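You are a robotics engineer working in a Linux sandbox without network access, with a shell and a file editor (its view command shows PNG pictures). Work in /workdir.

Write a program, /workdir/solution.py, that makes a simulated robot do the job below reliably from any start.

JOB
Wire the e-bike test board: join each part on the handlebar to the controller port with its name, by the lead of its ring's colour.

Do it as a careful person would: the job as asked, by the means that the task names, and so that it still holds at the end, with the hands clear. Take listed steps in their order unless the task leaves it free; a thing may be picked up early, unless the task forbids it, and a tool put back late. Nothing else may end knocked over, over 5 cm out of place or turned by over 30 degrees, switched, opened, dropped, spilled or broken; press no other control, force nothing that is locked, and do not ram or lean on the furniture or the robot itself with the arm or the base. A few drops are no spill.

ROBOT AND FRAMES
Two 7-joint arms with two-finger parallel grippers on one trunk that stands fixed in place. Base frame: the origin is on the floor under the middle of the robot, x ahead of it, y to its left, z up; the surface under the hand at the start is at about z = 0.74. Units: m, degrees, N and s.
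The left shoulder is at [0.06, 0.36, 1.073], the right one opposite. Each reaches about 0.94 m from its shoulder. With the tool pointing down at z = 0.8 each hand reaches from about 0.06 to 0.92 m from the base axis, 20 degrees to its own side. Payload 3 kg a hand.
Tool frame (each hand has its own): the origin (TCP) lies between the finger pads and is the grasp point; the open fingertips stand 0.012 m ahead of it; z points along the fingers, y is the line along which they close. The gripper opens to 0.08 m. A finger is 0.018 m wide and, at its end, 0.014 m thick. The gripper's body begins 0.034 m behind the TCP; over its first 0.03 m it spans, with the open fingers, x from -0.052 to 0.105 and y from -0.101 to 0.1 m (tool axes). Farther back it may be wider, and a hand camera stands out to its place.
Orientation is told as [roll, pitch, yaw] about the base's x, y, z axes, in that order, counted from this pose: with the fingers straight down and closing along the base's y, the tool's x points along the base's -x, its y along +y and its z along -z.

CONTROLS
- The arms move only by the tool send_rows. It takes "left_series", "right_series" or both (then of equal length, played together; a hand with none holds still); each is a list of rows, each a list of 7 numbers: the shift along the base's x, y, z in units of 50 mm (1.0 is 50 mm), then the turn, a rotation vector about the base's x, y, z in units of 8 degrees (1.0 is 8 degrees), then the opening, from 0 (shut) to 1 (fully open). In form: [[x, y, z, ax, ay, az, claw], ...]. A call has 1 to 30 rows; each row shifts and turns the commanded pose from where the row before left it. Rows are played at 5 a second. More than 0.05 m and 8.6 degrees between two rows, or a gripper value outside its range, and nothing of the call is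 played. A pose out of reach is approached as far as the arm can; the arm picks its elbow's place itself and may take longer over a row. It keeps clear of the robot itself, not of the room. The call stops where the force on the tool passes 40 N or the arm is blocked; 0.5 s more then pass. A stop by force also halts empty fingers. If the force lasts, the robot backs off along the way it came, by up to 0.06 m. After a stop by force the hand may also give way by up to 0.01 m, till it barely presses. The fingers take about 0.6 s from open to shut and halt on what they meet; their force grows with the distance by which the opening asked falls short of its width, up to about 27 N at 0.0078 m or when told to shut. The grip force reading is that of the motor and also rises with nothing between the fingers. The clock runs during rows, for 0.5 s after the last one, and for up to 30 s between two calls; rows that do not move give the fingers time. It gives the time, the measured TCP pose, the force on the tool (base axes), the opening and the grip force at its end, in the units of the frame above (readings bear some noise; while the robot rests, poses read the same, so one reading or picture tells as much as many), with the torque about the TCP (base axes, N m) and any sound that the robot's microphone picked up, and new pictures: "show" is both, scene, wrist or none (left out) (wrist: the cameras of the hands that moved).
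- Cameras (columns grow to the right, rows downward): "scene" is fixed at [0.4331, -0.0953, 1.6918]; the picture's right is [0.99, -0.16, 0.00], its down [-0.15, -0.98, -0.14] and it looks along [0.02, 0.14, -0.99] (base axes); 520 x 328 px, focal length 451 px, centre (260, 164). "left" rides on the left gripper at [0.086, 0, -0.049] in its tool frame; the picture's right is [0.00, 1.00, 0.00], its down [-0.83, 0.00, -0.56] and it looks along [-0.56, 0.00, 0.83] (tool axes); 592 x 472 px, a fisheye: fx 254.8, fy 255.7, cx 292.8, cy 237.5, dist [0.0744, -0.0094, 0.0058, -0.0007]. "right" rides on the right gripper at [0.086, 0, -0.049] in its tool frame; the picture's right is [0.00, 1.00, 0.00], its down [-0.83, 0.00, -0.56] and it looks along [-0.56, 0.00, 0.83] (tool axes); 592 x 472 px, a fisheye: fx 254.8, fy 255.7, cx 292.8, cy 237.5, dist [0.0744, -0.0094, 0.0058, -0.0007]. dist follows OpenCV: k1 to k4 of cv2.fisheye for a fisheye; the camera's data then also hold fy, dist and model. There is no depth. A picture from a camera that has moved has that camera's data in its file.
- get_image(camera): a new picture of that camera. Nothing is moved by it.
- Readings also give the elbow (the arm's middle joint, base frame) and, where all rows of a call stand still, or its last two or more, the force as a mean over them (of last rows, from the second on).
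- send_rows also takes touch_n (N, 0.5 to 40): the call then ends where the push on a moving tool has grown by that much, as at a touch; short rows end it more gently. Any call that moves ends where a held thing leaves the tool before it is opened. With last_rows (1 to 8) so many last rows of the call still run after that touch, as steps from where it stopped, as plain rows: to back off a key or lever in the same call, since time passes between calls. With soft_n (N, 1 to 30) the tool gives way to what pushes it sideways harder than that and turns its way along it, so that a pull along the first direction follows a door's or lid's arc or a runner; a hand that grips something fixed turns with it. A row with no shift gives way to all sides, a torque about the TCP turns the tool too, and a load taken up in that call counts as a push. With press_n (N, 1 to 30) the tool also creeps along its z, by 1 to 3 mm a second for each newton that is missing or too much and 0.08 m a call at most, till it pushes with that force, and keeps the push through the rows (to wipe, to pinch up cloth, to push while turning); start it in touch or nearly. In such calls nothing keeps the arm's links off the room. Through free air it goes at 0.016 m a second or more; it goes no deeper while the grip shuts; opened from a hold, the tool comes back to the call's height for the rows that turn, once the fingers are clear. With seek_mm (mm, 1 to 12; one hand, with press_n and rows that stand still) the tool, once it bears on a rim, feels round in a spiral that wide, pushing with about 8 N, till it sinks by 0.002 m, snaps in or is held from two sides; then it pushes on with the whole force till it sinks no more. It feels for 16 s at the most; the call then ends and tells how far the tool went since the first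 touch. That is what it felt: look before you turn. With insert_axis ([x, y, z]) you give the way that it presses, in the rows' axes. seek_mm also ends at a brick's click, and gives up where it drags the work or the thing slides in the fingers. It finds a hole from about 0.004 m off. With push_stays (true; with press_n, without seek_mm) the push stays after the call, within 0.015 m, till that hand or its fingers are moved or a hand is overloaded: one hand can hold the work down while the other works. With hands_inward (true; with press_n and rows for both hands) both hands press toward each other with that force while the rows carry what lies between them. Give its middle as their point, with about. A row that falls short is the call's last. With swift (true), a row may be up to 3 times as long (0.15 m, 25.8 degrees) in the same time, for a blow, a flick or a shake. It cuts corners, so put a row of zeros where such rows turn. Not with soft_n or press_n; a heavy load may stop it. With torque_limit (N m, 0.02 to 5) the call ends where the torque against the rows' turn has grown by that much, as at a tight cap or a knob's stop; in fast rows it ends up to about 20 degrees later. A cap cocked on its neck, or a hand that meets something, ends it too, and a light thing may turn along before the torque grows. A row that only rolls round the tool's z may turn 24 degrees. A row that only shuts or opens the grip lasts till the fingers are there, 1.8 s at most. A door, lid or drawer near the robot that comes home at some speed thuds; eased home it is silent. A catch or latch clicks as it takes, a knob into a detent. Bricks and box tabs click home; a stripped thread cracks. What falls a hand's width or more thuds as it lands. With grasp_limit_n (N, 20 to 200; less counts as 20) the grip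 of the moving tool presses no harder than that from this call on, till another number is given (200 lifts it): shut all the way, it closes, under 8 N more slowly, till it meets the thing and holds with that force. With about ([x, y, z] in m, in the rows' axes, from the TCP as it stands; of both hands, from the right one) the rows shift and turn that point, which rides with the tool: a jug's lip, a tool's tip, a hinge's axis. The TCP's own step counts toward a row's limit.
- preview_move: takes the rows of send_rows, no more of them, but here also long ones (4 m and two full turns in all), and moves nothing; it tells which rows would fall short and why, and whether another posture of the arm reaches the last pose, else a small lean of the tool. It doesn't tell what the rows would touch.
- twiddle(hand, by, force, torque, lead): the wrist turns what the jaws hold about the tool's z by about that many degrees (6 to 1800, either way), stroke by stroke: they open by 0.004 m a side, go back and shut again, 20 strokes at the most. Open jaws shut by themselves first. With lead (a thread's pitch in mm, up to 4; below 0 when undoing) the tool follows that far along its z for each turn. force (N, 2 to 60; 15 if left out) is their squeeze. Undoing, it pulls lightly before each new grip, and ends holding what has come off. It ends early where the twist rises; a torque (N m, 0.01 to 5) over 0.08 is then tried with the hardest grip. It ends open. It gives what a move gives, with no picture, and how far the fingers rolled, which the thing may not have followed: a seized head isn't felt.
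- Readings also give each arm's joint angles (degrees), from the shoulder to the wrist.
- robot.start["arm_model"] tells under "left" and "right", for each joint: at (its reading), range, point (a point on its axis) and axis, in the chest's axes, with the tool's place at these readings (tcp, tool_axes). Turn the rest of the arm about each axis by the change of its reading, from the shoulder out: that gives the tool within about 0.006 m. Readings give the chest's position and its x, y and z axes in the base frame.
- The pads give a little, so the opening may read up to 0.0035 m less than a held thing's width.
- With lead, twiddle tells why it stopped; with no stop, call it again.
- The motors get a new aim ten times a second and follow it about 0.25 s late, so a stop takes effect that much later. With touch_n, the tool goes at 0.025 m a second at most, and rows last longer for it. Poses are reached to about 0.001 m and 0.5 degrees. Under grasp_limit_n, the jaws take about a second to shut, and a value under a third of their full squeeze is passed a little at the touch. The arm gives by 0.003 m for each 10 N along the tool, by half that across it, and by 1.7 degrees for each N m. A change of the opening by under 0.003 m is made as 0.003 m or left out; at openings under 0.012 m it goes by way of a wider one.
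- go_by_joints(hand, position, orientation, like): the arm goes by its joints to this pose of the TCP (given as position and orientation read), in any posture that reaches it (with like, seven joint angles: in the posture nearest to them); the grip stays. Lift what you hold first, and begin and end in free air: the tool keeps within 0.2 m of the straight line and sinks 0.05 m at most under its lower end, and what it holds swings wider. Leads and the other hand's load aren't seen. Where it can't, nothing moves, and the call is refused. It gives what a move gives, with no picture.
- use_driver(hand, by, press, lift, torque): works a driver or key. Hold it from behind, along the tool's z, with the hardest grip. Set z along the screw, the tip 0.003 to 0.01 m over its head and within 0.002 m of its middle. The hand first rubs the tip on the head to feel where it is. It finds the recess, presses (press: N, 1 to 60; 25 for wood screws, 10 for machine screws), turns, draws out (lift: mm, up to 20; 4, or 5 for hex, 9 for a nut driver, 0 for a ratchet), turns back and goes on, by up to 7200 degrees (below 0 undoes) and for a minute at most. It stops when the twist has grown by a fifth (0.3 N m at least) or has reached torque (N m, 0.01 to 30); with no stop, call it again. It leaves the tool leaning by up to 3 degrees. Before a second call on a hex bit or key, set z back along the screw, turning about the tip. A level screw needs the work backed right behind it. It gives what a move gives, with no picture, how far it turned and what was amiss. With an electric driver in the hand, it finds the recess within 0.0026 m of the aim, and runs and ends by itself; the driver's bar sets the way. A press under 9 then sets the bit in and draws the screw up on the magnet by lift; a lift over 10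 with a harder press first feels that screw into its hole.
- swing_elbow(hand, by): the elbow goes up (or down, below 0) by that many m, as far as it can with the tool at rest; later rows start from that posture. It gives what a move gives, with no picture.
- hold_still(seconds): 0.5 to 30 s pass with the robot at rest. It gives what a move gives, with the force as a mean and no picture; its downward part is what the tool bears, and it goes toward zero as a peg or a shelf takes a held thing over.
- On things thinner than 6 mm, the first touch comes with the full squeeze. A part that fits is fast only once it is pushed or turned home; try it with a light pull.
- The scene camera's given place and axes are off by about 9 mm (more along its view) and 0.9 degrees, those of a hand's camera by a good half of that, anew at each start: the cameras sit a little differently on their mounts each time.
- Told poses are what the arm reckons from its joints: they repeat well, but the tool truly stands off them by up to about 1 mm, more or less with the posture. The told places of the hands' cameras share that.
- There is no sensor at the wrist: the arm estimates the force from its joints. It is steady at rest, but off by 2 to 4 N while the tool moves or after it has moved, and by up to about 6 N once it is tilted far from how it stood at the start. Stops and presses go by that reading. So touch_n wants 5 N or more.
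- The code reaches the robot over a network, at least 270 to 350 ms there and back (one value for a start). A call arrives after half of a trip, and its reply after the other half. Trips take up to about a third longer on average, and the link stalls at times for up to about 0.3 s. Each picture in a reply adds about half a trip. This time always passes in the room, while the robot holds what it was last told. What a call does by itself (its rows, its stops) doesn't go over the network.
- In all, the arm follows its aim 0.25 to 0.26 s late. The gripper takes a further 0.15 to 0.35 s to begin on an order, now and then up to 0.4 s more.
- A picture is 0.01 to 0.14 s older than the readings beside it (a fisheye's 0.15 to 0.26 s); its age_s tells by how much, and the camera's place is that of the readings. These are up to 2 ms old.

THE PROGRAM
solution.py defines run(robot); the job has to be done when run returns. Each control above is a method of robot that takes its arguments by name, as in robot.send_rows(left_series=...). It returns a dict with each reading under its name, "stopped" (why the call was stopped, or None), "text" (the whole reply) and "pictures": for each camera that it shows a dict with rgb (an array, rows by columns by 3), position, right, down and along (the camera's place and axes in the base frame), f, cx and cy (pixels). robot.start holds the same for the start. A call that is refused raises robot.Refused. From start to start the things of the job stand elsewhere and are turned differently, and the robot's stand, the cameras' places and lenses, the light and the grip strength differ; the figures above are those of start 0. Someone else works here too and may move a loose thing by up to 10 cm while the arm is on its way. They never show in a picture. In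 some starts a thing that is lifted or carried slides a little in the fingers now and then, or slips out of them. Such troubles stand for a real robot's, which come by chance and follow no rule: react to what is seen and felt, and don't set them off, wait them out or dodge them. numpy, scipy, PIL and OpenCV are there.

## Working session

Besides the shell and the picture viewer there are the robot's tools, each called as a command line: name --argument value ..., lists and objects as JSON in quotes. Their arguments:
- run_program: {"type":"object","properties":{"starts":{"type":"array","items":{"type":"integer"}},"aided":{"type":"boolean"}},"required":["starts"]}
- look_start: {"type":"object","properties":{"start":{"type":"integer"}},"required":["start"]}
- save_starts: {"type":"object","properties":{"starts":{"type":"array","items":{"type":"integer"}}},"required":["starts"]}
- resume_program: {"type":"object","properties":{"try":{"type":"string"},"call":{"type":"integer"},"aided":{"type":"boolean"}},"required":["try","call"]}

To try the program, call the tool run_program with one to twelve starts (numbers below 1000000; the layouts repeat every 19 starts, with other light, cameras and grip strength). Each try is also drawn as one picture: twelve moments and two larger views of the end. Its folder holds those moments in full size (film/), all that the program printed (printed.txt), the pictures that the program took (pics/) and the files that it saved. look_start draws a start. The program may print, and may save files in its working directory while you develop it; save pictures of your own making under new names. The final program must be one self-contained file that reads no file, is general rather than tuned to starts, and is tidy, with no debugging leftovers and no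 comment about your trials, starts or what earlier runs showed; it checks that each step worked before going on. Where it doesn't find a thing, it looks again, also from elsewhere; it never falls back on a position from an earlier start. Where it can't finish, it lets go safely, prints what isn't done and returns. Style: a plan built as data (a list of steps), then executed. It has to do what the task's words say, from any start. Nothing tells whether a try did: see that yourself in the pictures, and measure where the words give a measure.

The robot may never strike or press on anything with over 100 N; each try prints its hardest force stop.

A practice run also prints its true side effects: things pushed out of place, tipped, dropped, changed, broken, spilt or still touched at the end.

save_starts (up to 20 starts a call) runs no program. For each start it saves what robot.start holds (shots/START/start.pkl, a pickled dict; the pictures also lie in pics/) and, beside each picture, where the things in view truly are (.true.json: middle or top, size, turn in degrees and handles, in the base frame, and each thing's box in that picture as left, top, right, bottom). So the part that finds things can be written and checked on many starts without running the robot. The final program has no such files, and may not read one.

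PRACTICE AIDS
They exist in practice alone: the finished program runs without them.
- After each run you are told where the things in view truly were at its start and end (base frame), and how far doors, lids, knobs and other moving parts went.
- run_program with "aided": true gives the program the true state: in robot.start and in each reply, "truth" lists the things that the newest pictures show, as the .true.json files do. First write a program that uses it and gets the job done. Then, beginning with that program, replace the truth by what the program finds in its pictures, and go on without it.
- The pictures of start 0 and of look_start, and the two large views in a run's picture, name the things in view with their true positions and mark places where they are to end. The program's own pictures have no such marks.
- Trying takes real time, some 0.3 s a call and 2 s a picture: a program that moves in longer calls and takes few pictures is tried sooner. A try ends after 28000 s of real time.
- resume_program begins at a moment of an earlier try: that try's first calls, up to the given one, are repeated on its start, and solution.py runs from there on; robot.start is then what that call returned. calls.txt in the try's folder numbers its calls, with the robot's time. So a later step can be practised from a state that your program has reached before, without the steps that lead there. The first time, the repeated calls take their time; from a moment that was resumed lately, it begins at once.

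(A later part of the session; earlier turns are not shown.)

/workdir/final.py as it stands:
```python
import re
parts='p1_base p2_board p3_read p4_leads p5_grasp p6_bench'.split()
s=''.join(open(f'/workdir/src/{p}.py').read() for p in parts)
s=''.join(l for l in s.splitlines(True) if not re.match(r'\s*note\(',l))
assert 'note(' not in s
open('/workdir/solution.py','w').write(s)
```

```bash
cd /workdir; cat src/x_resume.py; cat src/p1_base.py
```

```text
_read_names = Bench.read_names
def read_names(self):
    """dev only: take over the seated plugs of a resumed try from the truth"""
    _read_names(self)
    truth = self.robot.get_image(camera='scene').get('truth', []) + self.robot.get_image(camera='right').get('truth', [])
    for t in truth:
        if t['name'].endswith('plug'):
            d = np.linalg.norm(SEATS - self.arm.frame.from_base(t['centre']), axis=1)
            if d.min() < 0.006:
                s = int(d.argmin()); self.snapped.add(s); self.depths[s] = []; self.columns[s] = 0.0
    print('snapped', self.snapped)
FIRST_STEPS[2] = Step(read_names)
"""Wire the e-bike test board with the right arm.

All geometry is in the board frame: the origin lies on the table under the controller's middle port,
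u runs to the right along the board, n into the board and z up. A tool pose is (u, n, z, heading, lean):
the heading (degrees from +u) is where a held plug points, and a lean tips the fingertips that way.
"""
import itertools
import math
from dataclasses import dataclass, field

import cv2
import numpy as np
from scipy import ndimage, optimize
from scipy.spatial.transform import Rotation

U, N, Z = np.eye(3)

# The board.
TABLE_HEIGHT = 0.74
PORTS = np.array([[0.040 * i, 0.0, 0.040] for i in range(-2, 3)])
RINGS = np.array([[0.095 * i, 0.0523, 0.095] for i in range(-2, 3)])
MARKS = np.vstack([PORTS, RINGS])
FACING = 90.0

FULL_OPENING = 0.08


class Trouble(Exception):
    """A step did not work."""


def unit(vector):
    return vector / np.linalg.norm(vector, axis=-1, keepdims=True)


def wrap(degrees):
    return (degrees + 180.0) % 360.0 - 180.0


def ramp(x, zero, one):
    return np.clip((x - zero) / (one - zero), 0.0, 1.0)


def direction(heading, pitch=0.0):
    h, p = math.radians(heading), math.radians(pitch)
    return np.array([math.cos(h) * math.cos(p), math.sin(h) * math.cos(p), math.sin(p)])


def tool_axes(heading, lean, roll=0.0):
    return Rotation.from_euler("xyz", [roll, -lean, heading], degrees=True).as_matrix() @ np.diag([-1.0, 1.0, -1.0])


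def raised(pose, height):
    return np.r_[pose[:2], max(pose[2], height), pose[3:]]


def shifted(pose, shift):
    return np.r_[pose[:3] + shift, pose[3:]]


class Frame:
    """An upright frame, given by its origin and yaw in the robot's base frame."""

    def __init__(self, origin=(0.0, 0.0, 0.0), yaw=0.0):
        self.origin, self.yaw = np.array(origin, float), float(yaw)
        self.axes = Rotation.from_euler("z", yaw, degrees=True).as_matrix()

    def to_base(self, points):
        return np.asarray(points) @ self.axes.T + self.origin

    def from_base(self, points):
        return (np.asarray(points) - self.origin) @ self.axes


# ---------------------------------------------------------------------------------------------- cameras

class View:
    """A picture with its camera placed in a frame. `mount` corrects the camera's told place and axes."""

    def __init__(self, picture, frame, mount=np.zeros(6)):
        told = np.array([picture["right"], picture["down"], picture["along"]], float)
        self.rgb = picture["rgb"]
        self.position = frame.from_base(picture["position"] + mount[:3] @ told)
        self.axes = Rotation.from_rotvec(mount[3:]).as_matrix().T @ told @ frame.axes
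        self.focal = (float(picture["f"]), float(picture.get("fy", picture["f"])))
        self.centre = (float(picture["cx"]), float(picture["cy"]))
        self.fisheye = [float(k) for k in picture["dist"]] if "dist" in picture else None

    def stretch(self, angle):
        k, square = self.fisheye, angle * angle
        return 1 + square * (k[0] + square * (k[1] + square * (k[2] + square * k[3])))

    def project(self, points):
        points = np.asarray(points)
        kind = np.float32 if points.dtype == np.float32 else float
        local = (points - self.position.astype(kind)) @ self.axes.T.astype(kind)
        x, y, depth = local[..., 0], local[..., 1], local[..., 2]
        if self.fisheye:
            radius = np.maximum(np.hypot(x, y), 1e-9)
            angle = np.minimum(np.arctan2(radius, depth), 1.5)
            scale = angle * self.stretch(angle) / radius
        else:
            scale = 1 / depth
        return np.stack([self.centre[0] + self.focal[0] * scale * x, self.centre[1] + self.focal[1] * scale * y], -1)

    def sample(self, points, image=None, outside=0):
        """The picture (or an image of its size) at a 2-D array of 3-D points."""
        pixels = self.project(points).astype(np.float32)
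        return cv2.remap(self.rgb if image is None else image, pixels, None, cv2.INTER_LINEAR,
                         borderValue=(outside,) * 4)


def plane(origin, across, along, xs, ys):
    """A grid of points; its columns run over xs and its rows over ys."""
    return origin + xs[None, :, None] * across + ys[:, None, None] * along


def span(half, step):
    count = round(half / step)
    return np.arange(-count, count + 1) * step


# -------------------------------------------------------------------------------------------------- arm

class Arm:
    """One arm, moved through poses of `frame`. It keeps track of the commanded pose."""
    ROW_TIME = 0.2
    ROWS_PER_CALL = 30
    REST, REST_JOINTS = [0.66, -0.15, 1.04], [19, 15, 0, 105, 0, 58, -26]

    def __init__(self, robot, side):
        self.robot, self.side = robot, side
        self.frame = Frame()
        self.reply = robot.start
        self.opening = FULL_OPENING
        self.heard = ""
        self.aim = np.zeros(6)
        self.aim = self.reading()
        model = robot.start["arm_model"][side]
        self.shoulder = np.array(robot.start["chest position"]) + model["point"][0]

    def reading(self):
        """The measured (x, y, z, yaw, lean, roll) in the base frame."""
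        roll, pitch, yaw = self.reply[self.side + "_orientation"]
        return np.r_[self.reply[self.side + "_position"], self.aim[3] + wrap(yaw - self.aim[3]), -pitch, roll]

    @property
    def pose(self):
        now = self.reading()
        return np.r_[self.frame.from_base(now[:3]), now[3] - self.frame.yaw, now[4]]

    @property
    def axes(self):
        return self.frame.axes.T @ tool_axes(*self.reading()[3:])

    @property
    def width(self):
        return self.reply[self.side + "_gripper_width"]

    def wrist(self, pose):
        """From the shoulder to the middle of the wrist, in the base frame."""
        along = self.frame.axes @ tool_axes(*pose[3:])[:, 2]
        flange = self.frame.to_base(pose[:3]) - 0.207 * along - self.shoulder
        return flange - 0.088 * unit(flange - (flange @ along) * along)

    def middle_heading(self, pose):
        """The heading at which the last joint is about in the middle of its range."""
        x, y, _ = self.wrist(pose)
        return math.degrees(math.atan2(y, x)) + 45.0 - self.frame.yaw

    def nearest_heading(self, pose):
        middle = self.middle_heading(pose)
        return middle + wrap(pose[3] - middle)

    def reaches(self, pose):
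        return np.linalg.norm(self.wrist(pose)) < 0.7 and abs(pose[3] - self.middle_heading(pose)) < 150

    def within_reach(self, pose):
        """The pose, drawn toward the shoulder as far as needed."""
        pose = np.array(pose, float)
        while np.linalg.norm(self.wrist(pose)) > 0.7:
            pose[:2] -= 0.005 * unit((self.wrist(pose) @ self.frame.axes)[:2])
        return pose

    def is_at_aim(self):
        miss = np.abs(self.reading() - self.aim)
        return miss[:3].max() < 0.004 and miss[3:].max() < 2.5

    def play(self, rows, **options):
        self.reply = self.robot.send_rows(**{self.side + "_series": rows}, **options)
        self.heard += "".join(line for line in self.reply["text"].splitlines() if line.startswith("heard"))

    def send(self, rows, **options):
        """Play rows; tells whether the tool got to their end."""
        self.play(rows, **options)
        if not (self.reply["stopped"] or options or self.is_at_aim()):
            self.play(self.rest(2))
        arrived = not self.reply["stopped"] and self.is_at_aim()
        if not arrived:
            self.aim = self.reading()
        return arrived

    def push(self, along, force, seconds, rise=0.0, **options):
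        """Press along a direction of the frame. `rise` makes up for the hand's sagging under the push."""
        rows = self.rest(round(seconds / self.ROW_TIME))
        rows[0][2] = rise / 0.05
        self.play(rows, press_n=force, insert_axis=(self.frame.axes @ along).tolist(), **options)
        self.aim = self.reading()

    def withdraw(self, *shifts, speed):
        """Leave a contact for free air, where the reading tells the commanded pose again."""
        pose = self.pose
        self.move(*(shifted(pose, shift) for shift in shifts), speed=speed)
        self.aim = self.reading()

    def rest(self, count):
        return [[0.0] * 6 + [self.opening / FULL_OPENING] for _ in range(count)]

    def grip(self, opening):
        self.opening = opening
        self.send(self.rest(3))

    def shut(self):
        """Shut the grip; from a wide opening in small steps, so that nothing is flicked away."""
        if self.opening > 0.023:
            openings = np.arange(self.opening - 0.004, 0.0135, -0.004).tolist()
            self.play([[0.0] * 6 + [opening / FULL_OPENING] for opening in openings])
        self.grip(0.0)

    def move(self, *poses, speed=0.2, turn=38.0, **options):
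        """Go through the poses, easing in and out; tells whether it got to the last one."""
        knots = np.array([self.aim] + [np.r_[self.frame.to_base(p[:3]), p[3] + self.frame.yaw, p[4], 0.0]
                                       for p in poses])
        legs = np.diff(knots, axis=0)
        times = np.maximum(np.linalg.norm(legs[:, :3], axis=1) / speed, np.linalg.norm(legs[:, 3:], axis=1) / turn)
        times = np.r_[0.0, np.cumsum(times + 1e-6)]
        pace = np.r_[0.5, np.ones(max(0, math.ceil(times[-1] / self.ROW_TIME) - 1)), 0.5]
        clock = np.r_[0.0, np.cumsum(pace)] * times[-1] / pace.sum()
        path = np.stack([np.interp(clock, times, column) for column in knots.T], 1)
        rows = []
        for here, there in zip(path, path[1:]):
            spin = Rotation.from_matrix(tool_axes(*there[3:]) @ tool_axes(*here[3:]).T).as_rotvec(degrees=True)
            rows.append(np.r_[(there[:3] - here[:3]) / 0.05, spin / 8, self.opening / FULL_OPENING].tolist())
        rows += self.rest(1)
        for first in range(0, len(rows), self.ROWS_PER_CALL):
            self.aim = path[min(first + self.ROWS_PER_CALL, len(path) - 1)]
            if not self.send(rows[first:first + self.ROWS_PER_CALL], **options):
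                return False
        return True

    def unwind(self):
        """Bring the elbow back up and the joints back to their middles, in free air."""
        self.move(np.r_[self.frame.from_base(self.REST), 45.0 - self.frame.yaw, 0.0])
        if np.abs(np.subtract(self.reply[self.side + "_joint angles"], self.REST_JOINTS)).max() > 20:
            try:
                self.reply = self.robot.go_by_joints(hand=self.side, position=self.REST, orientation=[0, 0, 45],
                                                     like=self.REST_JOINTS)
            except self.robot.Refused:
                self.reply = self.robot.swing_elbow(hand=self.side, by=0.3)
            self.aim = self.reading()

    def picture(self, camera=None):
        camera = camera or self.side
        return self.robot.get_image(camera=camera)["pictures"][camera]
```

```bash
cd /workdir; cat src/p5_grasp.py
```

```text
# ----------------------------------------------------------------------------------------------- grasps

TABLE_FRONT, TABLE_LEFT = -0.215, -0.245
CABLE_THICKNESS = 0.005
FIXTURES = ([((-0.243, -0.006, -0.01), (0.243, 0.11, 0.012)),       # base plate
             ((-0.105, 0.0, 0.0), (0.105, 0.05, 0.066)),            # controller
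             ((-0.24, 0.062, 0.08), (0.24, 0.09, 0.11)),            # handlebar
             ((-0.22, 0.068, 0.11), (0.27, 0.11, 0.172))]           # what stands on the parts
            + [((u - 0.01, 0.06, 0.0), (u + 0.01, 0.09, 0.115)) for u in (-0.135, 0.135)]
            + [((u - 0.029, 0.052, 0.075), (u + 0.029, 0.1, 0.162)) for u in RINGS[:, 0]])
HAND_BOXES = [((-0.024, -0.104, -0.06), (0.024, 0.104, -0.034)),    # palm
              ((-0.03, -0.104, -0.1), (0.03, 0.104, -0.06)),
              ((-0.052, -0.018, -0.084), (-0.03, 0.018, -0.046)),   # boss in front
              ((0.03, -0.02, -0.085), (0.112, 0.02, -0.064)),       # camera
              ((0.08, -0.02, -0.064), (0.102, 0.02, -0.051)),
              ((-0.055, -0.055, -0.2), (0.055, 0.055, -0.1))]       # wrist


def box_surface(boxes, step=0.009):
    """Points spread over the faces of boxes."""
    points = []
    for low, high in boxes:
        ticks = [np.linspace(a, b, math.ceil((b - a) / step) + 1) for a, b in zip(low, high)]
        grid = np.stack(np.meshgrid(*ticks), -1).reshape(-1, 3)
        points.append(grid[((grid == low) | (grid == high)).any(1)])
    return np.vstack(points)


def box_distance(points, boxes):
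    """Each point's distance to the nearest box; below zero inside one."""
    nearest = np.full(len(points), np.inf)
    for low, high in boxes:
        beyond = np.maximum(low - points, points - high)
        nearest = np.minimum(nearest, np.linalg.norm(beyond.clip(0), axis=1) + beyond.max(1).clip(None, 0))
    return nearest


HAND_POINTS = box_surface(HAND_BOXES[:-1]), box_surface(HAND_BOXES[-1:], 0.03)


def hand_fits(pose, opening, fixtures):
    """Whether the hand keeps off the table and the fixtures in this pose and while it comes down to it."""
    axes = tool_axes(*pose[3:])
    body = pose[:3] + np.vstack(HAND_POINTS) @ axes.T
    fingers = pose[:3] + box_surface(finger_boxes(opening)) @ axes.T
    over_table = (body[:, 1] > TABLE_FRONT - 0.01) & (body[:, 0] > TABLE_LEFT - 0.01)
    if (body[over_table, 2] < 0.012).any():
        return False
    columns = [((*low[:2], -1.0), high) for low, high in fixtures]
    body = body[(body[:, 1] > -0.05) & (body[:, 2] < 0.18)]
    return (box_distance(body, columns) > 0.003).all() and (box_distance(fingers, columns) > 0.0005).all()


@dataclass
class Grasp:
    plug: Plug
    pose: np.ndarray
    opening: float
    cost: float
    square: bool


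@dataclass
class Scene:
    """What a survey showed: for each lead its cloud of points and its loose plugs. Also the grasps that failed."""
    clouds: list
    plugs: list
    failed: list
    fixtures: list = field(default_factory=lambda: list(FIXTURES))

    def without(self, leads):
        return Scene([cloud[:0] if lead in leads else cloud for lead, cloud in enumerate(self.clouds)],
                     [[] if lead in leads else plugs for lead, plugs in enumerate(self.plugs)],
                     self.failed, self.fixtures)

    def cost_of_repeating(self, pose):
        """Grows with each failed grasp that was much like this one."""
        return 1.5 * sum(math.exp(-(np.linalg.norm(other.pose[:3] - pose[:3]) / 0.005) ** 2
                                  - (wrap(other.pose[3] - pose[3]) / 15) ** 2) for other in self.failed)

    def is_right_end(self, plug):
        others = [other for other in self.plugs[plug.lead] if other is not plug]
        return plug.centre[0] > others[0].centre[0] if others else abs(wrap(plug.heading)) < 90

    def clutter(self, plug):
        """Points of the other plugs and of the other cables round a plug."""
        solids = [other.surface() for plugs in self.plugs for other in plugs if other is not plug]
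        cables = [cloud for lead, cloud in enumerate(self.clouds) if lead != plug.lead]
        return [points[np.linalg.norm(points - plug.centre, axis=1) < 0.16]
                for points in (np.vstack(solids + [np.zeros((0, 3))]), np.vstack(cables))]

    def blocks(self, grasp):
        """Whether a finger would come down on another plug, or the grip would shove one toward the table's edge."""
        solids, cables = self.clutter(grasp.plug)
        skew = wrap(2 * (grasp.pose[3] - grasp.plug.heading)) / 2
        return crowding(grasp.pose, grasp.opening, solids, cables[:0]) + shoving(grasp.plug, skew, solids) >= 10.0


def crowding(pose, opening, solids, cables):
    """The cost of what lies where the hand comes down: up to 4 for a cable that may be caught, 10 for a plug."""
    flat = tool_axes(pose[3], 0.0)
    sin = math.sin(math.radians(pose[4]))

    def under(points, centre, half_length, half_width, floor):
        x, y, _ = ((points - pose[:3]) @ flat).T
        return ((abs(x - centre) < half_length) & (abs(y) < half_width) & (points[:, 2] > floor)).sum()

    tips = pose[2] - tip_depth(pose[4])
    floor = tips + 0.003 if tips > CABLE_THICKNESS else -1.0
    cost = 10.0 * min(1.0, under(solids, -0.012 * sin, 0.0095, opening / 2 + 0.014, -1.0) / 3)
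    cost += min(2.0, 0.02 * under(cables, -0.012 * sin, 0.0095, opening / 2 + 0.014, floor))
    cost += min(2.0, 0.1 * under(cables, -0.012 * sin, 0.0095, opening / 2 + 0.002, floor))
    cost += 0.002 * under(cables, 0.04 * sin, 0.03, 0.1, pose[2] + 0.025)
    return cost + 0.002 * under(cables, 0.09, 0.04, 0.02, pose[2] + 0.05 - 0.1 * sin)


def shoving(plug, skew, solids):
    """The cost of the plugs that are swept aside as the grip turns this one by `skew`: 10 near the table's edge."""
    if abs(skew) < 5:
        return 0.0
    along = np.arange(-0.045, 0.025, 0.004)[:, None]
    swept = np.vstack([plug.centre + along * direction(plug.heading + part * skew) for part in (0.25, 0.5, 0.75, 1)])
    hit = solids[(np.linalg.norm(solids[:, None, :2] - swept[:, :2], axis=2) < 0.005).any(1)]
    return 10.0 if (hit[:, 1] < min(plug.centre[1], TABLE_FRONT + 0.06)).any() else 0.5 * bool(len(hit))


def tip_depth(lean):
    """How far the lowest edge of the fingertips is below the TCP."""
    return 0.012 * math.cos(math.radians(lean)) + 0.009 * abs(math.sin(math.radians(lean)))


def grasp_pose(plug, heading, lean, ahead=0.0, aside=0.0, above=0.0012):
    """The tool pose whose fingertips end just above the underside of the plug."""
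    centre = plug.centre + ahead * plug.axis + aside * direction(plug.heading + 90)
    underside = max(centre[2] - BODY_RADIUS, 0.0) if centre[2] > -0.01 else centre[2] - BODY_RADIUS
    return np.r_[centre[:2], underside + tip_depth(lean) + above, heading, lean]


def best_grasp(grasps, scene, arm):
    """The cheapest of some grasps that the arm reaches and the hand has room for."""
    for grasp in grasps:
        grasp.cost += scene.cost_of_repeating(grasp.pose)
    for grasp in sorted(grasps, key=lambda g: g.cost):
        grasp.pose[3] = arm.nearest_heading(grasp.pose)
        if arm.reaches(grasp.pose) and hand_fits(grasp.pose, grasp.opening, scene.fixtures):
            return grasp
    return None


def square_grasp(plug, tilt, scene, arm):
    """A grasp across the plug's body that leaves its pin free, with the hand leaning by `tilt` against it."""
    clutter, grasps = scene.clutter(plug), []
    for ahead in (-0.006, -0.009, -0.012, -0.004):
        for opening, aside in ((0.022, 0.0), (0.018, 0.0), (0.02, 0.0015), (0.02, -0.0015)):
            pose = grasp_pose(plug, plug.heading, tilt + plug.pitch, ahead, aside)
            cost = crowding(pose, opening, *clutter) + 60 * abs(ahead + 0.006) + 50 * (0.022 - opening + abs(aside))
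            grasps.append(Grasp(plug, pose, opening, cost, square=True))
    return best_grasp(grasps, scene, arm)


def any_grasp(plug, scene, arm):
    """A grasp from any side, maybe above a neighbouring cable, good enough for moving the plug to a better place."""
    clutter, grasps, surface = scene.clutter(plug), [], plug.surface(cable=0.02)
    skews = {skew: (skew / 45) ** 2 + shoving(plug, skew, clutter[0])
             for skew in (0, 20, -20, 35, -35, 48, -48, 60, -60)}
    postures = [(lean, 0.0012) for lean in (-20, 0, 15, 28)] + [(0, CABLE_THICKNESS + 0.0007)]
    offsets = ((0, 0), (0.005, 0), (-0.005, 0), (0, 0.003), (0, -0.003))
    for skew, flip, (lean, above), (ahead, aside) in itertools.product(skews, (0, 180), postures, offsets):
        pose = grasp_pose(plug, plug.heading + skew + flip, lean, ahead, aside, above)
        shift = 0.008 * math.sin(math.radians(lean))
        pose[:3] -= shift * direction(pose[3])
        local = (surface - pose[:3]) @ tool_axes(pose[3], 0.0)
        opening = 2 * abs(local[abs(local[:, 0] + shift) < 0.0115, 1]).max() + 0.005
        cost = (crowding(pose, opening, *clutter) + skews[skew] + abs(lean - 10) / 60 + flip / 900
                + 60 * abs(ahead) + 100 * abs(aside) + 50 * above)
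        if opening < FULL_OPENING:
            grasps.append(Grasp(plug, pose, opening, cost, square=False))
    return best_grasp(grasps, scene, arm)


def choose_grasp(scene, lead, tilt, arm, tolerance=1.5):
    """The best way to take a loose plug: rather the lead's right one, and squarely if that costs up to `tolerance`."""
    grasps = []
    for plug in scene.plugs[lead]:
        options = [square_grasp(plug, tilt, scene, arm)]
        if options[0] is None or options[0].cost > tolerance:
            options.append(any_grasp(plug, scene, arm))
        for grasp in filter(None, options):
            grasp.cost += (0.0 if grasp.square else 1.2) + (0.0 if scene.is_right_end(plug) else 5.0)
            grasps.append(grasp)
    return min(grasps, key=lambda grasp: grasp.cost, default=None)


@dataclass
class Hold:
    """How a plug sits in the fingers: how far its centre is ahead of and below the TCP, and the hand's lean on it."""
    lead: int
    ahead: float
    below: float
    tilt: float

    @classmethod
    def of(cls, plug, pose):
        offset = plug.centre - pose[:3]
        return cls(plug.lead, offset @ direction(pose[3], plug.pitch), offset @ direction(pose[3], plug.pitch - 90),
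                   pose[4] - plug.pitch)

    def offset(self, heading, pitch):
        return self.ahead * direction(heading, pitch) + self.below * direction(heading, pitch - 90)

    def plug(self, pose):
        """Where the plug is when the tool has this pose."""
        pitch = pose[4] - self.tilt
        return Plug(self.lead, pose[:3] + self.offset(pose[3], pitch), pose[3], pitch)

    def pose(self, centre, heading):
        """The tool pose that puts the plug there, level."""
        return np.r_[centre - self.offset(heading, 0.0), heading, self.tilt]

    def seen(self, view, palette, pose):
        """The hold as the hand camera shows it while the plug faces the board; None where it is not made out.

        Down the plug's middle line there are three edges: the tops of its body, of its black boot and of its cable.
        """
        plug, heights = self.plug(pose), span(0.026, 0.0002)
        rear = plug.centre - BODY_HALF * plug.axis
        chroma = palette.chroma(view.sample(plane(rear, U, Z, span(0.0012, 0.0004), heights)).mean(1), self.lead)
        slope = ndimage.gaussian_filter1d(chroma, 2, order=1)
        slope /= ndimage.maximum_filter1d(chroma, 15) + 0.12 * chroma.max() + 1e-6
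        lift, pitch = np.meshgrid(span(0.009, 0.0001), np.radians(np.arange(-14, 28, 0.5)))
        _, behind, above = (view.position - rear) * (1, -1, 1)

        def edge(ahead, radius):
            n = BODY_HALF + ahead * np.cos(pitch) - radius * np.sin(pitch)
            z = lift + ahead * np.sin(pitch) + radius * np.cos(pitch)
            return np.interp(above + (z - above) * behind / (behind + n), heights, slope)

        match = edge(-BODY_HALF, 0.0045) - edge(BODY_HALF, BODY_RADIUS) - 0.5 * edge(-BODY_HALF - BOOT_LENGTH, 0.0024)
        best = np.unravel_index(np.argmax(match - 0.25 * abs(pitch)), match.shape)
        if match[best] < 0.12:
            return None
        return Hold.of(Plug(self.lead, plug.centre + lift[best] * Z, plug.heading, math.degrees(pitch[best])), pose)
```

```bash
cd /workdir; sed -n 1,290p src/p6_bench.py
```

```text
# ------------------------------------------------------------------------------------------------ steps

SEATS = MARKS - BODY_HALF * N
SEATED_PLUG_BOX = np.array([(-0.007, -0.04, -0.007), (0.007, 0.0, 0.007)])
TRAVEL_HEIGHT = 0.2
RELEASE_OPENING = 0.02
PLUG_WIDTHS = (0.0105, 0.0128)
ON_THE_RIM = 0.008
PUSHES = [(24, 4, 0.0015), (27, 7, 0.004), (30, 10, 0.0025)]    # force (N), width of the search (mm), rise (m)

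BOARD_SEARCH = [("left", (0.25, 0.6, 1.1, 0, 0), "scene"), ("right", (0.3, -0.6, 1.1, 0, 0), "scene"),
                ("right", (0.52, -0.05, 1.15, 45, -15), "right")]
OVERVIEW_POSES = [(0.0, -0.09, 0.2, 90, 30), (0.06, -0.13, 0.22, 95, 30), (-0.06, -0.11, 0.18, 85, 35)]
READINGS = [[(-0.10, -0.04, 0.14, 70, 30), (0.0, -0.03, 0.125, 90, 32), (0.10, -0.04, 0.14, 110, 30)],
            [(0.07, -0.03, 0.13, 100, 35), (0.0, -0.05, 0.14, 90, 38), (-0.07, -0.03, 0.13, 80, 35)]]
SURVEYS = [[(0.27, -0.05, 0.21, 90, -18), (0.10, -0.15, 0.19, 90, 0), (-0.08, -0.03, 0.22, 90, -18)],
           [(0.36, -0.14, 0.22, 90, 0), (0.20, -0.03, 0.21, 90, -22), (0.02, -0.17, 0.22, 90, -8)],
           [(0.12, -0.04, 0.21, 90, -22), (-0.04, -0.18, 0.20, 90, -5), (-0.2, -0.04, 0.21, 90, -20)]]


def tilt_for(socket):
    """How far the hand leans on a plug so that it keeps off what stands above the socket."""
    return 20.0 if socket < len(PORTS) else 28.0


def has_room(socket, hold):
    """Whether a plug is held well enough, and at a lean that the hand has room for at a socket."""
    least = 6.0 if socket < len(PORTS) else 17.5
    return least <= hold.tilt <= tilt_for(socket) + 10 and hold.below < tip_depth(hold.tilt) - 0.0015


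class Bench:
    """The right arm at the board, what it has found out, and the steps it can take."""

    def __init__(self, robot):
        self.robot = robot
        self.arm = Arm(robot, "right")
        self.mount = np.zeros(6)
        self.pictures = []
        self.palette = None
        self.sockets = []
        self.snapped = set()
        self.seated = set()
        self.pressed = set()
        self.depths = {}
        self.columns = {}
        self.misses = []
        self.scene = None
        self.scene_is_fresh = False
        self.grasp = None
        self.failed_grasps = []
        self.hold = None
        self.shifted_at = []
        self.way_out = []

    # Moving and looking.

    def travel(self, pose):
        """Go to a pose with the empty hand, over the top of everything."""
        pose = self.arm.within_reach(pose)
        over = self.arm.within_reach(raised(pose, TRAVEL_HEIGHT))
        return self.arm.move(raised(self.arm.pose, TRAVEL_HEIGHT), over, pose)

    def carry(self, *poses, speed=0.16, turn=38.0):
        """Go through poses with a plug in the fingers. A pose that the arm falls a little short of will do."""
        arm = self.arm
        poses = [arm.within_reach(pose) for pose in poses]
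        arrived = arm.move(*poses, speed=speed, turn=turn)
        if not (arrived or arm.reply["stopped"]):
            nearest = np.argmin([np.linalg.norm(pose[:3] - arm.pose[:3]) for pose in poses])
            arrived = arm.move(*poses[nearest:], speed=speed / 2) or np.linalg.norm(poses[-1][:3] - arm.pose[:3]) < 0.01
        if arm.width < PLUG_WIDTHS[0]:
            raise Trouble("the plug slipped out of the fingers")
        if not arrived:
            raise Trouble("the hand was held up on its way")

    def look(self):
        arm = self.arm
        return Look(arm.picture(), arm.frame, self.mount, self.palette, arm.pose[:3], arm.axes, arm.width)

    def calibrate(self):
        arm = self.arm
        for reach in (0.008, 0.003):
            arm.frame, self.mount, _ = calibrate(self.pictures, arm.frame, self.mount, range(len(MARKS)), reach)

    def loose_ends(self, lead):
        return [socket for socket in self.sockets[lead] if socket not in self.seated]

    def anchor(self, lead):
        """Where the lead is already plugged in, or None."""
        return next((SEATS[socket] for socket in self.sockets[lead] if socket in self.seated), None)

    def has_crept(self, socket):
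        """Whether a seated plug looks less deep than it did just after it was pushed in."""
        depths = self.depths.get(socket)
        return bool(depths) and depths[0] - depths[-1] > 0.0012

    def home(self, socket, hold):
        """The tool pose at which a held plug is seated, corrected by where the earlier ones went home."""
        return shifted(hold.pose(SEATS[socket], FACING), np.median(self.misses, 0) if self.misses else 0.0)

    def clear_column(self, socket, lead):
        """How far beside a socket the hand meets the fewest cables on its way down."""
        u, n, z = (np.vstack(self.scene.without([lead]).clouds) - MARKS[socket]).T
        u = u[(n > -0.07) & (n < -0.005) & (z > 0.012)]
        return min(span(0.06, 0.005), key=lambda aside: ramp(abs(u - aside), 0.028, 0.012).sum() + 500 * abs(aside))

    def way_in(self, socket, hold, aside):
        """Poses down a column beside a socket, and across to a little before and above it."""
        before = shifted(self.home(socket, hold), 0.018 * Z - 0.024 * N)
        column = shifted(before, aside * U)
        return [raised(shifted(column, 0.027 * Z - 0.01 * N), 0.13), shifted(column, 0.022 * Z), column, before]

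    # Steps that only look.

    def find_board(self):
        """Find the board with the scene camera as one arm after the other makes way, or else with the hand's."""
        arms = {"left": Arm(self.robot, "left"), "right": self.arm}
        for side, pose, camera in BOARD_SEARCH:
            arms[side].move(pose)
            frame = locate_board(self.arm.picture(camera))
            if frame is not None:
                self.arm.frame = frame
                return
        raise Trouble("the board is not in sight")

    def find_sockets(self):
        for pose in OVERVIEW_POSES:
            self.travel(pose)
            self.pictures = [self.arm.picture()]
            found = lock_on(self.pictures[0], self.arm.frame)
            if found:
                self.arm.frame, self.mount = found
                return
        raise Trouble("the ports and rings were not made out")

    def read_names(self):
        """Pair each part with the port of its name, and learn the rings' colours."""
        first = len(self.pictures)
        for poses in READINGS:
            for pose in poses:
                self.arm.move(pose)
                self.pictures.append(self.arm.picture())
            self.calibrate()
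            views = [View(picture, self.arm.frame, self.mount) for picture in self.pictures[first:]]
            ports, margin = match_names(views)
            note("names", ports, round(margin, 2))
            if margin > (0.1 if poses is READINGS[-1] else 0.25):
                self.palette = Palette(views)
                self.sockets = [(int(port), len(PORTS) + lead) for lead, port in enumerate(ports)]
                return
        raise Trouble("the names could not be told apart")

    def survey(self, poses):
        """Look the table over: which plugs are seated, and where the loose ones and the cables lie."""
        arm, shots = self.arm, []
        arm.move(raised(arm.pose, TRAVEL_HEIGHT))
        arm.opening = FULL_OPENING
        arm.unwind()
        for pose in poses:
            self.travel(pose)
            shots.append((arm.picture(), arm.reading()))
        if self.scene is None:
            self.pictures += [picture for picture, _ in shots]
            self.calibrate()
        looks = [Look(picture, arm.frame, self.mount, self.palette, arm.frame.from_base(pose[:3]),
                      arm.frame.axes.T @ tool_axes(*pose[3:]), FULL_OPENING) for picture, pose in shots]
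        self.scene, self.scene_is_fresh, self.seated = Scene([], [], self.failed_grasps), True, set()
        for lead, (points, radii) in enumerate(carve(looks, len(RINGS))):
            for socket in self.snapped.intersection(self.sockets[lead]):
                plug = fit_plug(looks, Plug(lead, SEATS[socket], FACING), spread=(0.006, 0.001, 0.001, 2.0, 2.0))
                note("seat", lead, socket, True, plug.centre - SEATS[socket], plug.score)
                if plug.score > 0.12 and np.linalg.norm(plug.centre - SEATS[socket]) < 0.009:
                    self.seated.add(socket)
                    if poses is SURVEYS[0]:
                        self.depths[socket].append(plug.centre[1])
                    radii = radii * (np.linalg.norm(points - SEATS[socket], axis=1) > 0.022)
                    self.scene.fixtures.append(tuple(MARKS[socket] + SEATED_PLUG_BOX))
            self.scene.clouds.append(points)
            self.scene.plugs.append(find_plugs(looks, lead, points, radii, len(self.loose_ends(lead))))
        note("scene", self.scene, arm.frame, self.mount)

    def look_over(self):
        """Survey the table; a plug that seems to have left its socket is looked at again from elsewhere."""
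        for poses in SURVEYS[:2]:
            self.survey(poses)
            if self.seated == self.snapped:
                break
        self.snapped = set(self.seated)

    def find_grasp(self, lead, tilt, tolerance):
        for poses in SURVEYS:
            if not self.scene_is_fresh:
                self.survey(poses)
            self.scene_is_fresh = False
            grasp = choose_grasp(self.scene, lead, tilt, self.arm, tolerance)
            if grasp and self.anchor(lead) is not None and self.scene.blocks(grasp):
                raise Trouble("its free plug lies too close to another one")
            all_seen = len(self.scene.plugs[lead]) == len(self.loose_ends(lead))
            if grasp and (all_seen or grasp.cost < 5 or poses is SURVEYS[-1]):
                return grasp
        raise Trouble("no plug of it lies where the hand can take it")

    # Steps that handle a plug.

    def pick(self, grasp):
        arm, self.grasp = self.arm, grasp
        arm.opening = grasp.opening
        if not self.travel(shifted(grasp.pose, 0.055 * Z)):
            raise Trouble("the hand did not get over the plug")
        plug = fit_plug([self.look()], grasp.plug, spread=(0.005, 0.005, 0.0003, 10.0, 1.0))
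        note("hover", grasp, plug)
        moved, side = plug.centre - grasp.plug.centre, direction(grasp.pose[3] + 90)
        confirmed = any(np.linalg.norm(other.plug.centre - grasp.plug.centre) < 0.003 for other in self.failed_grasps)
        if plug.score < 0.35 or np.linalg.norm(moved) > (0.012 if confirmed else 0.006):
            raise Trouble("the plug is no longer where it was seen")
        pose = shifted(grasp.pose, (moved @ side) * side)
        near = shifted(pose, 0.004 * Z)
        if arm.move(shifted(pose, 0.025 * Z), near, speed=0.025, touch_n=7):
            arm.move(shifted(pose, np.clip(near[2] - arm.pose[2], -0.0015, 0.0015) * Z), speed=0.006, touch_n=7)
        if arm.pose[2] > pose[2] + 0.0045:
            raise Trouble("a finger came down on something")
        self.close_on(grasp.plug, PLUG_WIDTHS[1] if grasp.square else 0.03)

    def close_on(self, plug, widest):
        self.arm.shut()
        if not PLUG_WIDTHS[0] < self.arm.width < widest:
            raise Trouble("the fingers did not close on the plug alone")
        self.hold = Hold.of(plug, self.arm.pose)

    def set_down(self, spot, heading):
        """Lay the held plug on the table and let go; fingers that came down on something are eased off it first."""
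        arm = self.arm
        pose = self.hold.pose(np.r_[spot, BODY_RADIUS], heading)
        pose[3] = arm.nearest_heading(pose)
        pose = arm.within_reach(pose)
        self.carry(raised(pose, arm.pose[2]), shifted(pose, 0.025 * Z))
        arm.move(shifted(pose, 0.001 * Z), speed=0.025, touch_n=7)
        if arm.reply["stopped"]:
            arm.withdraw(0.002 * Z, speed=0.025)
        self.release()

    def release(self):
        self.hold = None
        self.arm.grip(np.clip(self.arm.width + 0.006, RELEASE_OPENING, FULL_OPENING))

    def free_spot(self, lead, spots, wish, heading):
        """Of some places for a plug, a new one near `wish` where the hand can take it and the other leads keep off."""
        others = np.vstack(self.scene.without([lead]).clouds + [np.ones((1, 3))])[:, :2]
        tilt, forward = tilt_for(self.loose_ends(lead)[0]), direction(heading)

        def merit(spot):
            pose = grasp_pose(Plug(lead, np.r_[spot, BODY_RADIUS], heading), heading, tilt, ahead=-0.006)
            takeable = (self.arm.reaches(shifted(pose, 0.016 * forward))
                        and hand_fits(shifted(pose, 0.006 * N), 0.022, self.scene.fixtures))
            clearance = min(np.linalg.norm(others - spot - ahead * forward[:2], axis=1).min()
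                            for ahead in (-0.015, 0.0, 0.015))
            is_new = np.linalg.norm(spot - self.grasp.plug.centre[:2]) > 0.01
            return takeable + 0.02 * is_new + min(clearance, 0.035) - 0.1 * np.linalg.norm((spot - wish) * (1, 2))

        return max(np.array(spots), key=merit)

    def rest_free_end(self, flip=0):
        """Lay down the free end of a lead that is plugged in at its other end."""
        anchor = self.anchor(self.hold.lead)
        reach, turn = (0.27, 0) if anchor[2] < 0.06 else (0.23, -20)
        spots = [anchor[:2] + reach * direction(angle + turn)[:2] for angle in range(-33, -14, 3)]
        self.set_down(self.free_spot(self.hold.lead, spots, spots[2], 10), 10 + flip)

    def relocate(self, grasp):
        """Move a plug that was pinched anyhow to where it can be taken squarely."""
        lead, u = grasp.plug.lead, grasp.plug.centre[0]
        flip = 180 if abs(wrap(grasp.pose[3] - grasp.plug.heading)) > 90 else 0
        lanes = np.arange(-0.1, -0.165, -0.01)
        self.carry(*self.lift_out())
        if self.anchor(lead) is not None:
            self.rest_free_end(flip)
        elif self.scene.is_right_end(grasp.plug):
            spots = list(itertools.product(np.arange(0.24, 0.37, 0.02), lanes))
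            self.set_down(self.free_spot(lead, spots, (np.clip(u + 0.05, 0.3, 0.36), -0.11), 0), flip)
        else:
            spots = list(itertools.product(np.arange(-0.21, -0.09, 0.02), lanes))
            self.set_down(self.free_spot(lead, spots, (np.clip(u - 0.03, -0.21, -0.1), -0.135), 180), 180 - flip)

    def lift_out(self):
        """The first poses after a pick: up off the table, and out to where the hand can turn freely."""
        pose = raised(self.arm.pose, self.arm.pose[2] + 0.035)
        return [pose, np.r_[pose[0], min(pose[1], -0.105), pose[2:]]]
```

```bash
cd /workdir; sed -n 290,570p src/p6_bench.py
```

```text
        return [pose, np.r_[pose[0], min(pose[1], -0.105), pose[2:]]]

    def take(self, lead, tilt):
        """Take a loose plug squarely and deep; one that lies awkwardly is first moved to a better place."""
        for tolerance, shallowest in ((1.5, 0.0016), (2.5, 0.0016), (4.5, 0.005)):
            grasp = self.find_grasp(lead, tilt, tolerance)
            try:
                self.pick(grasp)
                if grasp.square and self.arm.pose[2] < grasp.pose[2] + shallowest:
                    return
                self.relocate(grasp)
            except Trouble:
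                self.failed_grasps.append(grasp)
                raise
        raise Trouble("its plug could not be laid so that the hand can take it squarely")

    def landing(self, port):
        """Where the hanging end is laid out from: far enough to the right for it to be dragged in."""
        for u in np.arange(MARKS[port][0] + 0.33, 0.0, -0.01):
            first = np.array([u + 0.05, -0.115, 0.34, 15, 50])
            if self.arm.reaches(first):
                return u, first

    def draw_out(self, port):
        """Pull the lead out lengthwise from among the others, till it stands on its other end."""
        *_, out = start = self.lift_out()
        u, end = self.landing(port)
        if self.scene.is_right_end(self.grasp.plug):
            self.carry(*start, (max(out[0] + 0.02, u - 0.06), (out[1] - 0.115) / 2, 0.14, 0, 30), end)
        else:
            self.carry(*start, (min(out[0], -0.24), -0.115, 0.15, 180, 30), (-0.28, -0.11, 0.38, 170, 50))
            self.carry_over(port)

    def carry_over(self, port):
        """Carry the hanging lead high over the wired ones to the landing place."""
        _, end = self.landing(port)
        u = self.arm.pose[0]
        self.carry((u, -0.08, 0.49, min(self.arm.pose[3], 150), 50), (0.27, -0.09, 0.49, 40, 50),
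                   raised(end, 0.39), end, speed=0.12)

    def lay_tail(self, port):
        """Let the other end come under the hand, lay it on the table, and drag it in to where it can stay.

        The hand goes past its column and turns to the board on its way back, so that the cable is slack by then.
        """
        u, end = self.landing(port)
        column = MARKS[port][0] + self.clear_column(port, self.hold.lead)
        self.carry(raised(end, 0.372), speed=0.03)
        self.carry((u + 0.035, -0.085, 0.366, 50, 50), (u, -0.07, 0.358, 90, 50), speed=0.04)
        self.carry((u - 0.11, -0.06, 0.34, 120, 45), (u - 0.22, -0.065, 0.27, 140, 30),
                   (u - 0.31, -0.065, 0.18, 140, 20), (min(u - 0.33, column - 0.048), -0.065, 0.15, 140, 20),
                   speed=0.11)
        self.arm.send(self.arm.rest(5))
        self.carry((column - 0.01, -0.065, 0.13, 135, 20), speed=0.05)

    def swing_in(self):
        """Lift the free end of a lead without pulling on the end that is plugged in."""
        pose, anchor = self.arm.pose, self.anchor(self.hold.lead)
        inward = unit((anchor - 0.08 * N - pose[:3]) * (1, 1, 0))
        low = raised(pose, pose[2] + 0.035)
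        high = shifted(raised(pose, 0.15), 0.08 * inward)
        high[1] = min(high[1], -0.105)
        self.carry(low, np.r_[low[0], min(low[1], -0.105), low[2:]], high)

    def bring(self, socket):
        """Bring the held plug to a little before and above a socket."""
        self.columns[socket] = self.clear_column(socket, self.hold.lead)
        note("column", socket, self.columns[socket])
        way = self.way_in(socket, self.hold, self.columns[socket])
        self.carry(*way[:2], speed=0.1, turn=25.0)
        self.way_out = way[::-1]
        self.carry(*way[2:], speed=0.06)

    def check_hold(self, socket):
        """See whether the plug has shifted in the fingers. Where it seems so for the third time, feeling decides."""
        arm = self.arm
        hold = self.hold.seen(View(arm.picture(), arm.frame, self.mount), self.palette, arm.pose)
        note("hold", self.hold, arm.pose, hold)
        if hold and has_room(socket, hold):
            self.hold = hold
        elif hold and self.shifted_at.count(socket) < 2:
            self.hold = hold
            self.shifted_at.append(socket)
            raise Trouble("the plug has shifted too far in the fingers")

    def push_home(self, socket, force, seek, rise):
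        """Push the held plug in, feeling for the hole first if its pin meets the rim; tells whether it snapped in."""
        arm, home = self.arm, self.home(socket, self.hold)
        self.carry(shifted(home, -0.024 * N), shifted(home, -(PIN_LENGTH + 0.005) * N), speed=0.03)
        arm.heard = ""
        arm.push(N, 10, 2.0)
        note("touch", round(1e3 * (home[1] - arm.pose[1]), 1))
        if "snap" not in arm.heard and home[1] - arm.pose[1] > ON_THE_RIM:
            arm.push(N, force, 0.4, seek_mm=seek)
        if "snap" not in arm.heard and home[1] - arm.pose[1] <= ON_THE_RIM:
            arm.push(N, force, 1.2, rise)
        note("seek", socket, home, arm.pose, home, arm.heard)
        return "snap" in arm.heard

    def plug_in(self, socket):
        arm = self.arm
        for force, seek, rise in PUSHES:
            self.check_hold(socket)
            if self.push_home(socket, force, seek, rise):
                self.misses.append(arm.pose[:3] - self.hold.pose(SEATS[socket], FACING)[:3])
                self.snapped.add(socket)
                self.seated.add(socket)
                self.pressed.clear()
                self.leave_seated(socket)
                return
            arm.withdraw(-0.017 * N, speed=0.03)
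            self.carry(self.way_in(socket, self.hold, 0.0)[-1], speed=0.05)
        raise Trouble("the plug did not snap in")

    def leave_seated(self, socket):
        """Let go of a plug that has just been pushed home, and go out the way the hand came in."""
        self.depths[socket] = []
        self.release()
        self.arm.withdraw(0.018 * Z - 0.008 * N, speed=0.06)
        self.arm.move(*self.way_out, speed=0.12)
        self.way_out = []

    def grip_seated(self, socket, lead, aside):
        arm, hold = self.arm, Hold(lead, 0.006, 0.0087, tilt_for(socket))
        way, home = self.way_in(socket, hold, aside), shifted(self.home(socket, hold), -0.001 * N)
        arm.opening, self.scene_is_fresh = RELEASE_OPENING, False
        if not (self.travel(way[0]) and arm.move(*way[1:], shifted(home, -0.01 * N), home, speed=0.05)):
            if arm.reply["stopped"] or np.linalg.norm(arm.pose[:3] - home[:3]) > 0.006:
                raise Trouble("the hand did not get to the seated plug")
        self.way_out = way[::-1]
        self.close_on(Plug(lead, SEATS[socket], FACING), PLUG_WIDTHS[1])

    def press_home(self, socket, lead):
        """Press a seated plug once more, in case a tug on its cable has drawn it out a little."""
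        if socket in self.seated:
            self.grip_seated(socket, lead, self.clear_column(socket, lead))
            self.arm.push(N, 20, 1.6)
            note("pressed", socket, (1e3 * (self.arm.pose - self.home(socket, self.hold))[:3]).round(1))
            self.leave_seated(socket)
        self.pressed.add(socket)

    def unplug(self, socket, lead):
        """Take a seated plug out again, by the way that its cable was led in."""
        self.grip_seated(socket, lead, self.columns[socket])
        self.snapped.discard(socket)
        self.seated.discard(socket)
        self.arm.withdraw(-0.024 * N, speed=0.02)
        self.carry_out()

    def carry_out(self):
        way, self.way_out = self.way_out, []
        self.carry(*way, raised(shifted(way[-1], -0.02 * N), 0.16), speed=0.08)

    def lay_down(self):
        """Lay the held plug where its lead stays on the table."""
        lead, pose = self.hold.lead, self.arm.pose
        if self.way_out:
            self.carry_out()
        elif pose[2] < 0.15:
            self.carry(raised(np.r_[pose[0], min(pose[1], -0.105), pose[2:]], 0.15))
        if self.anchor(lead) is not None:
            self.carry(raised(np.r_[self.arm.pose[0], -0.105, self.arm.pose[2:]], 0.15))
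            self.rest_free_end()
        else:
            self.carry_over(2)
            self.lay_tail(2)
            spots = list(itertools.product(np.arange(-0.12, -0.06, 0.01), np.arange(-0.1, -0.155, -0.01)))
            self.set_down(self.free_spot(lead, spots, (-0.08, -0.125), 175), 175)

    def let_go(self):
        """After a step has failed: lay down what is still held, and get the hand clear."""
        arm = self.arm
        self.scene_is_fresh = False
        try:
            if self.hold and arm.width > PLUG_WIDTHS[0]:
                self.lay_down()
        except (Trouble, self.robot.Refused) as trouble:
            print(f"While laying the plug down: {trouble}.")
        if arm.opening == 0.0:
            self.release()
        self.way_out = []
        arm.move(raised(arm.pose, TRAVEL_HEIGHT))


# ------------------------------------------------------------------------------------------------- plan

@dataclass
class Step:
    action: callable
    arguments: tuple = ()
    lead: int = None


LOOK_OVER = Step(Bench.look_over)
FIRST_STEPS = [Step(Bench.find_board), Step(Bench.find_sockets), Step(Bench.read_names), LOOK_OVER]
TAIL_OFFSET = (0.26, -0.145, -0.04)    # from a port to about where the other plug of its lead comes to lie
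SETBACKS_PER_LEAD = 8
MOST_ROUNDS = 30


def turn_of(bench, scene, lead, setbacks):
    """The lower, the sooner a lead is wired: first a half-done one, then one to be taken by its left end.

    Leads wait for those that lie in their way, and the one for the rightmost ring would hang over the others.
    """
    port, grasp = bench.sockets[lead][0], choose_grasp(scene, lead, tilt_for(bench.loose_ends(lead)[0]), bench.arm)
    if bench.anchor(lead) is not None:
        return 15.0 if grasp and scene.blocks(grasp) else -20.0 + 10 * setbacks
    if grasp is None:
        return 20.0
    if not scene.is_right_end(grasp.plug):
        return -10.0 + grasp.cost + 2 * setbacks
    tail, others = MARKS[port] + TAIL_OFFSET, scene.without([lead])
    crowded = (any((np.linalg.norm(cloud - tail, axis=1) < 0.03).any() for cloud in others.clouds)
               + 2 * any(np.linalg.norm(plug.centre - tail) < 0.035 for plugs in others.plugs for plug in plugs))
    return grasp.cost + 2 * setbacks + 6 * (RINGS[lead][0] > 0.15) + 8 * grasp.plug.centre[1] + crowded


def lead_steps(bench, scene, lead):
    port, ring = bench.sockets[lead]
    ends = bench.loose_ends(lead)
    steps = []
    if len(ends) == 2:
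        steps = [(Bench.take, lead, tilt_for(port)), (Bench.draw_out, port)]
    else:
        grasp = choose_grasp(scene, lead, tilt_for(ends[0]), bench.arm)
        if grasp is None or scene.blocks(grasp) or (ends == [port] and not grasp.square):
            steps = [(Bench.unplug, port + ring - ends[0], lead), (Bench.carry_over, port)]
    if steps:
        steps += [(Bench.lay_tail, port), (Bench.bring, port), (Bench.plug_in, port)]
    last = ring if steps else ends[0]
    steps += [(Bench.take, lead, tilt_for(last)), (Bench.swing_in,), (Bench.bring, last), (Bench.plug_in, last)]
    return [Step(action, tuple(arguments), lead) for action, *arguments in steps]


def wiring_plan(bench, setbacks):
    """The steps for all that is still to be wired, and then a last press on the plugs that may have been tugged."""
    leads = [lead for lead in range(len(RINGS)) if setbacks[lead] < SETBACKS_PER_LEAD]
    scene, waiting, steps = bench.scene, list(filter(bench.loose_ends, leads)), []
    while waiting:
        first = min(waiting, key=lambda lead: turn_of(bench, scene, lead, setbacks[lead]))
        steps += lead_steps(bench, scene, first)
        waiting.remove(first)
        scene = scene.without([first])
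    ports, rings = ([(bench.sockets[lead][end], lead) for lead in leads] for end in (0, 1))
    steps += [Step(Bench.press_home, (port, lead), lead) for port, lead in ports if bench.has_crept(port)]
    rings = [(ring, lead) for ring, lead in rings if steps or ring not in bench.pressed]
    return steps + [Step(Bench.press_home, (ring, lead), lead) for ring, lead in rings]


def execute(bench, plan):
    """Carry out a plan; gives the step that failed, or None."""
    for step in plan:
        try:
            note("step", step)
            step.action(bench, *step.arguments)
        except (Trouble, bench.robot.Refused) as trouble:
            subject = "the board" if step.lead is None else f"the {bench.palette.names[step.lead]} lead"
            print(f"Setback with {subject} ({step.action.__name__}): {trouble}.")
            bench.let_go()
            return step
    return None


def run(robot):
    bench = Bench(robot)
    if execute(bench, FIRST_STEPS):
        print("Not done: no lead is wired.")
        return
    setbacks = [0] * len(RINGS)
    for _ in range(MOST_ROUNDS):
        plan = wiring_plan(bench, setbacks)
        if not plan:
            break
        failed = execute(bench, plan)
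        if failed:
            setbacks[failed.lead] += 1
        execute(bench, [LOOK_OVER])
    bench.arm.unwind()
    unfinished = [name for lead, name in enumerate(bench.palette.names) if bench.loose_ends(lead)]
    print(f"Not done: the leads {', '.join(unfinished)}." if unfinished else "All five leads are wired.")
```

resume_program --try "073_start1022" --call 43 --aided true

```text
start 1022: the program ran to its end; ended at 854 s after 340 calls; force stops 0; side effects: none; picture: runs/079_start1022/film.png
truly, at the start (base frame, m): orange lead middle [0.529, -0.148, 0.744]; orange plug middle [0.418, -0.01, 0.746], turned 38.0 degrees; orange plug middle [0.648, -0.28, 0.746], turned -138.0 degrees; yellow lead middle [0.563, 0.007, 0.743]; yellow plug middle [0.432, 0.126, 0.746], turned 45.0 degrees; yellow plug middle [0.681, -0.122, 0.747], turned -145.0 degrees; green lead middle [0.464, -0.073, 0.743]; green plug middle [0.328, 0.039, 0.746], turned 45.0 degrees; green plug middle [0.606, -0.178, 0.746], turned -130.0 degrees; blue lead middle [0.556, -0.116, 0.743]; blue plug middle [0.438, 0.017, 0.746], turned 42.0 degrees; blue plug middle [0.675, -0.248, 0.746], turned -139.0 degrees; red lead middle [0.656, -0.083, 0.743]; red plug middle [0.538, 0.048, 0.747], turned 36.0 degrees; red plug middle [0.782, -0.208, 0.746], turned -135.0 degrees
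truly, at the end (base frame, m): orange lead middle [0.47, 0.054, 0.8]; orange plug middle [0.57, 0.039, 0.78], turned -45.0 degrees; orange plug middle [0.5, 0.182, 0.835], turned -45.0 degrees; yellow lead middle [0.504, 0.015, 0.796]; yellow plug middle [0.568, 0.115, 0.835], turned -45.0 degrees; yellow plug middle [0.541, 0.068, 0.78], turned -45.0 degrees; green lead middle [0.592, -0.06, 0.78]; green plug middle [0.635, 0.048, 0.835], turned -45.0 degrees; green plug middle [0.655, -0.045, 0.78], turned -45.0 degrees; blue lead middle [0.603, -0.073, 0.776]; blue plug middle [0.702, -0.019, 0.835], turned -45.0 degrees; blue plug middle [0.598, 0.011, 0.78], turned -45.0 degrees; red lead middle [0.642, -0.119, 0.796]; red plug middle [0.769, -0.087, 0.835], turned -45.0 degrees; red plug middle [0.626, -0.017, 0.78], turned -45.0 degrees
snapped {2}
All five leads are wired.
real s 1390 cpu 50 sim 854.2
```

```bash
cd /workdir; cp -r src src_bak10; python final.py; awk 'length>120' solution.py; grep -n -i "note(\|truth\|pickle\|open(\|trial\|debug" solution.py; python -c "import ast,sys;ast.parse(open('solution.py').read());import solution;print('ok')"; python -m pyflakes solution.py 2>&1 | head; wc -l solution.py; cp solution.py final_080.py
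```

```text
ok
python3.13: No module named pyflakes
1494 solution.py
```

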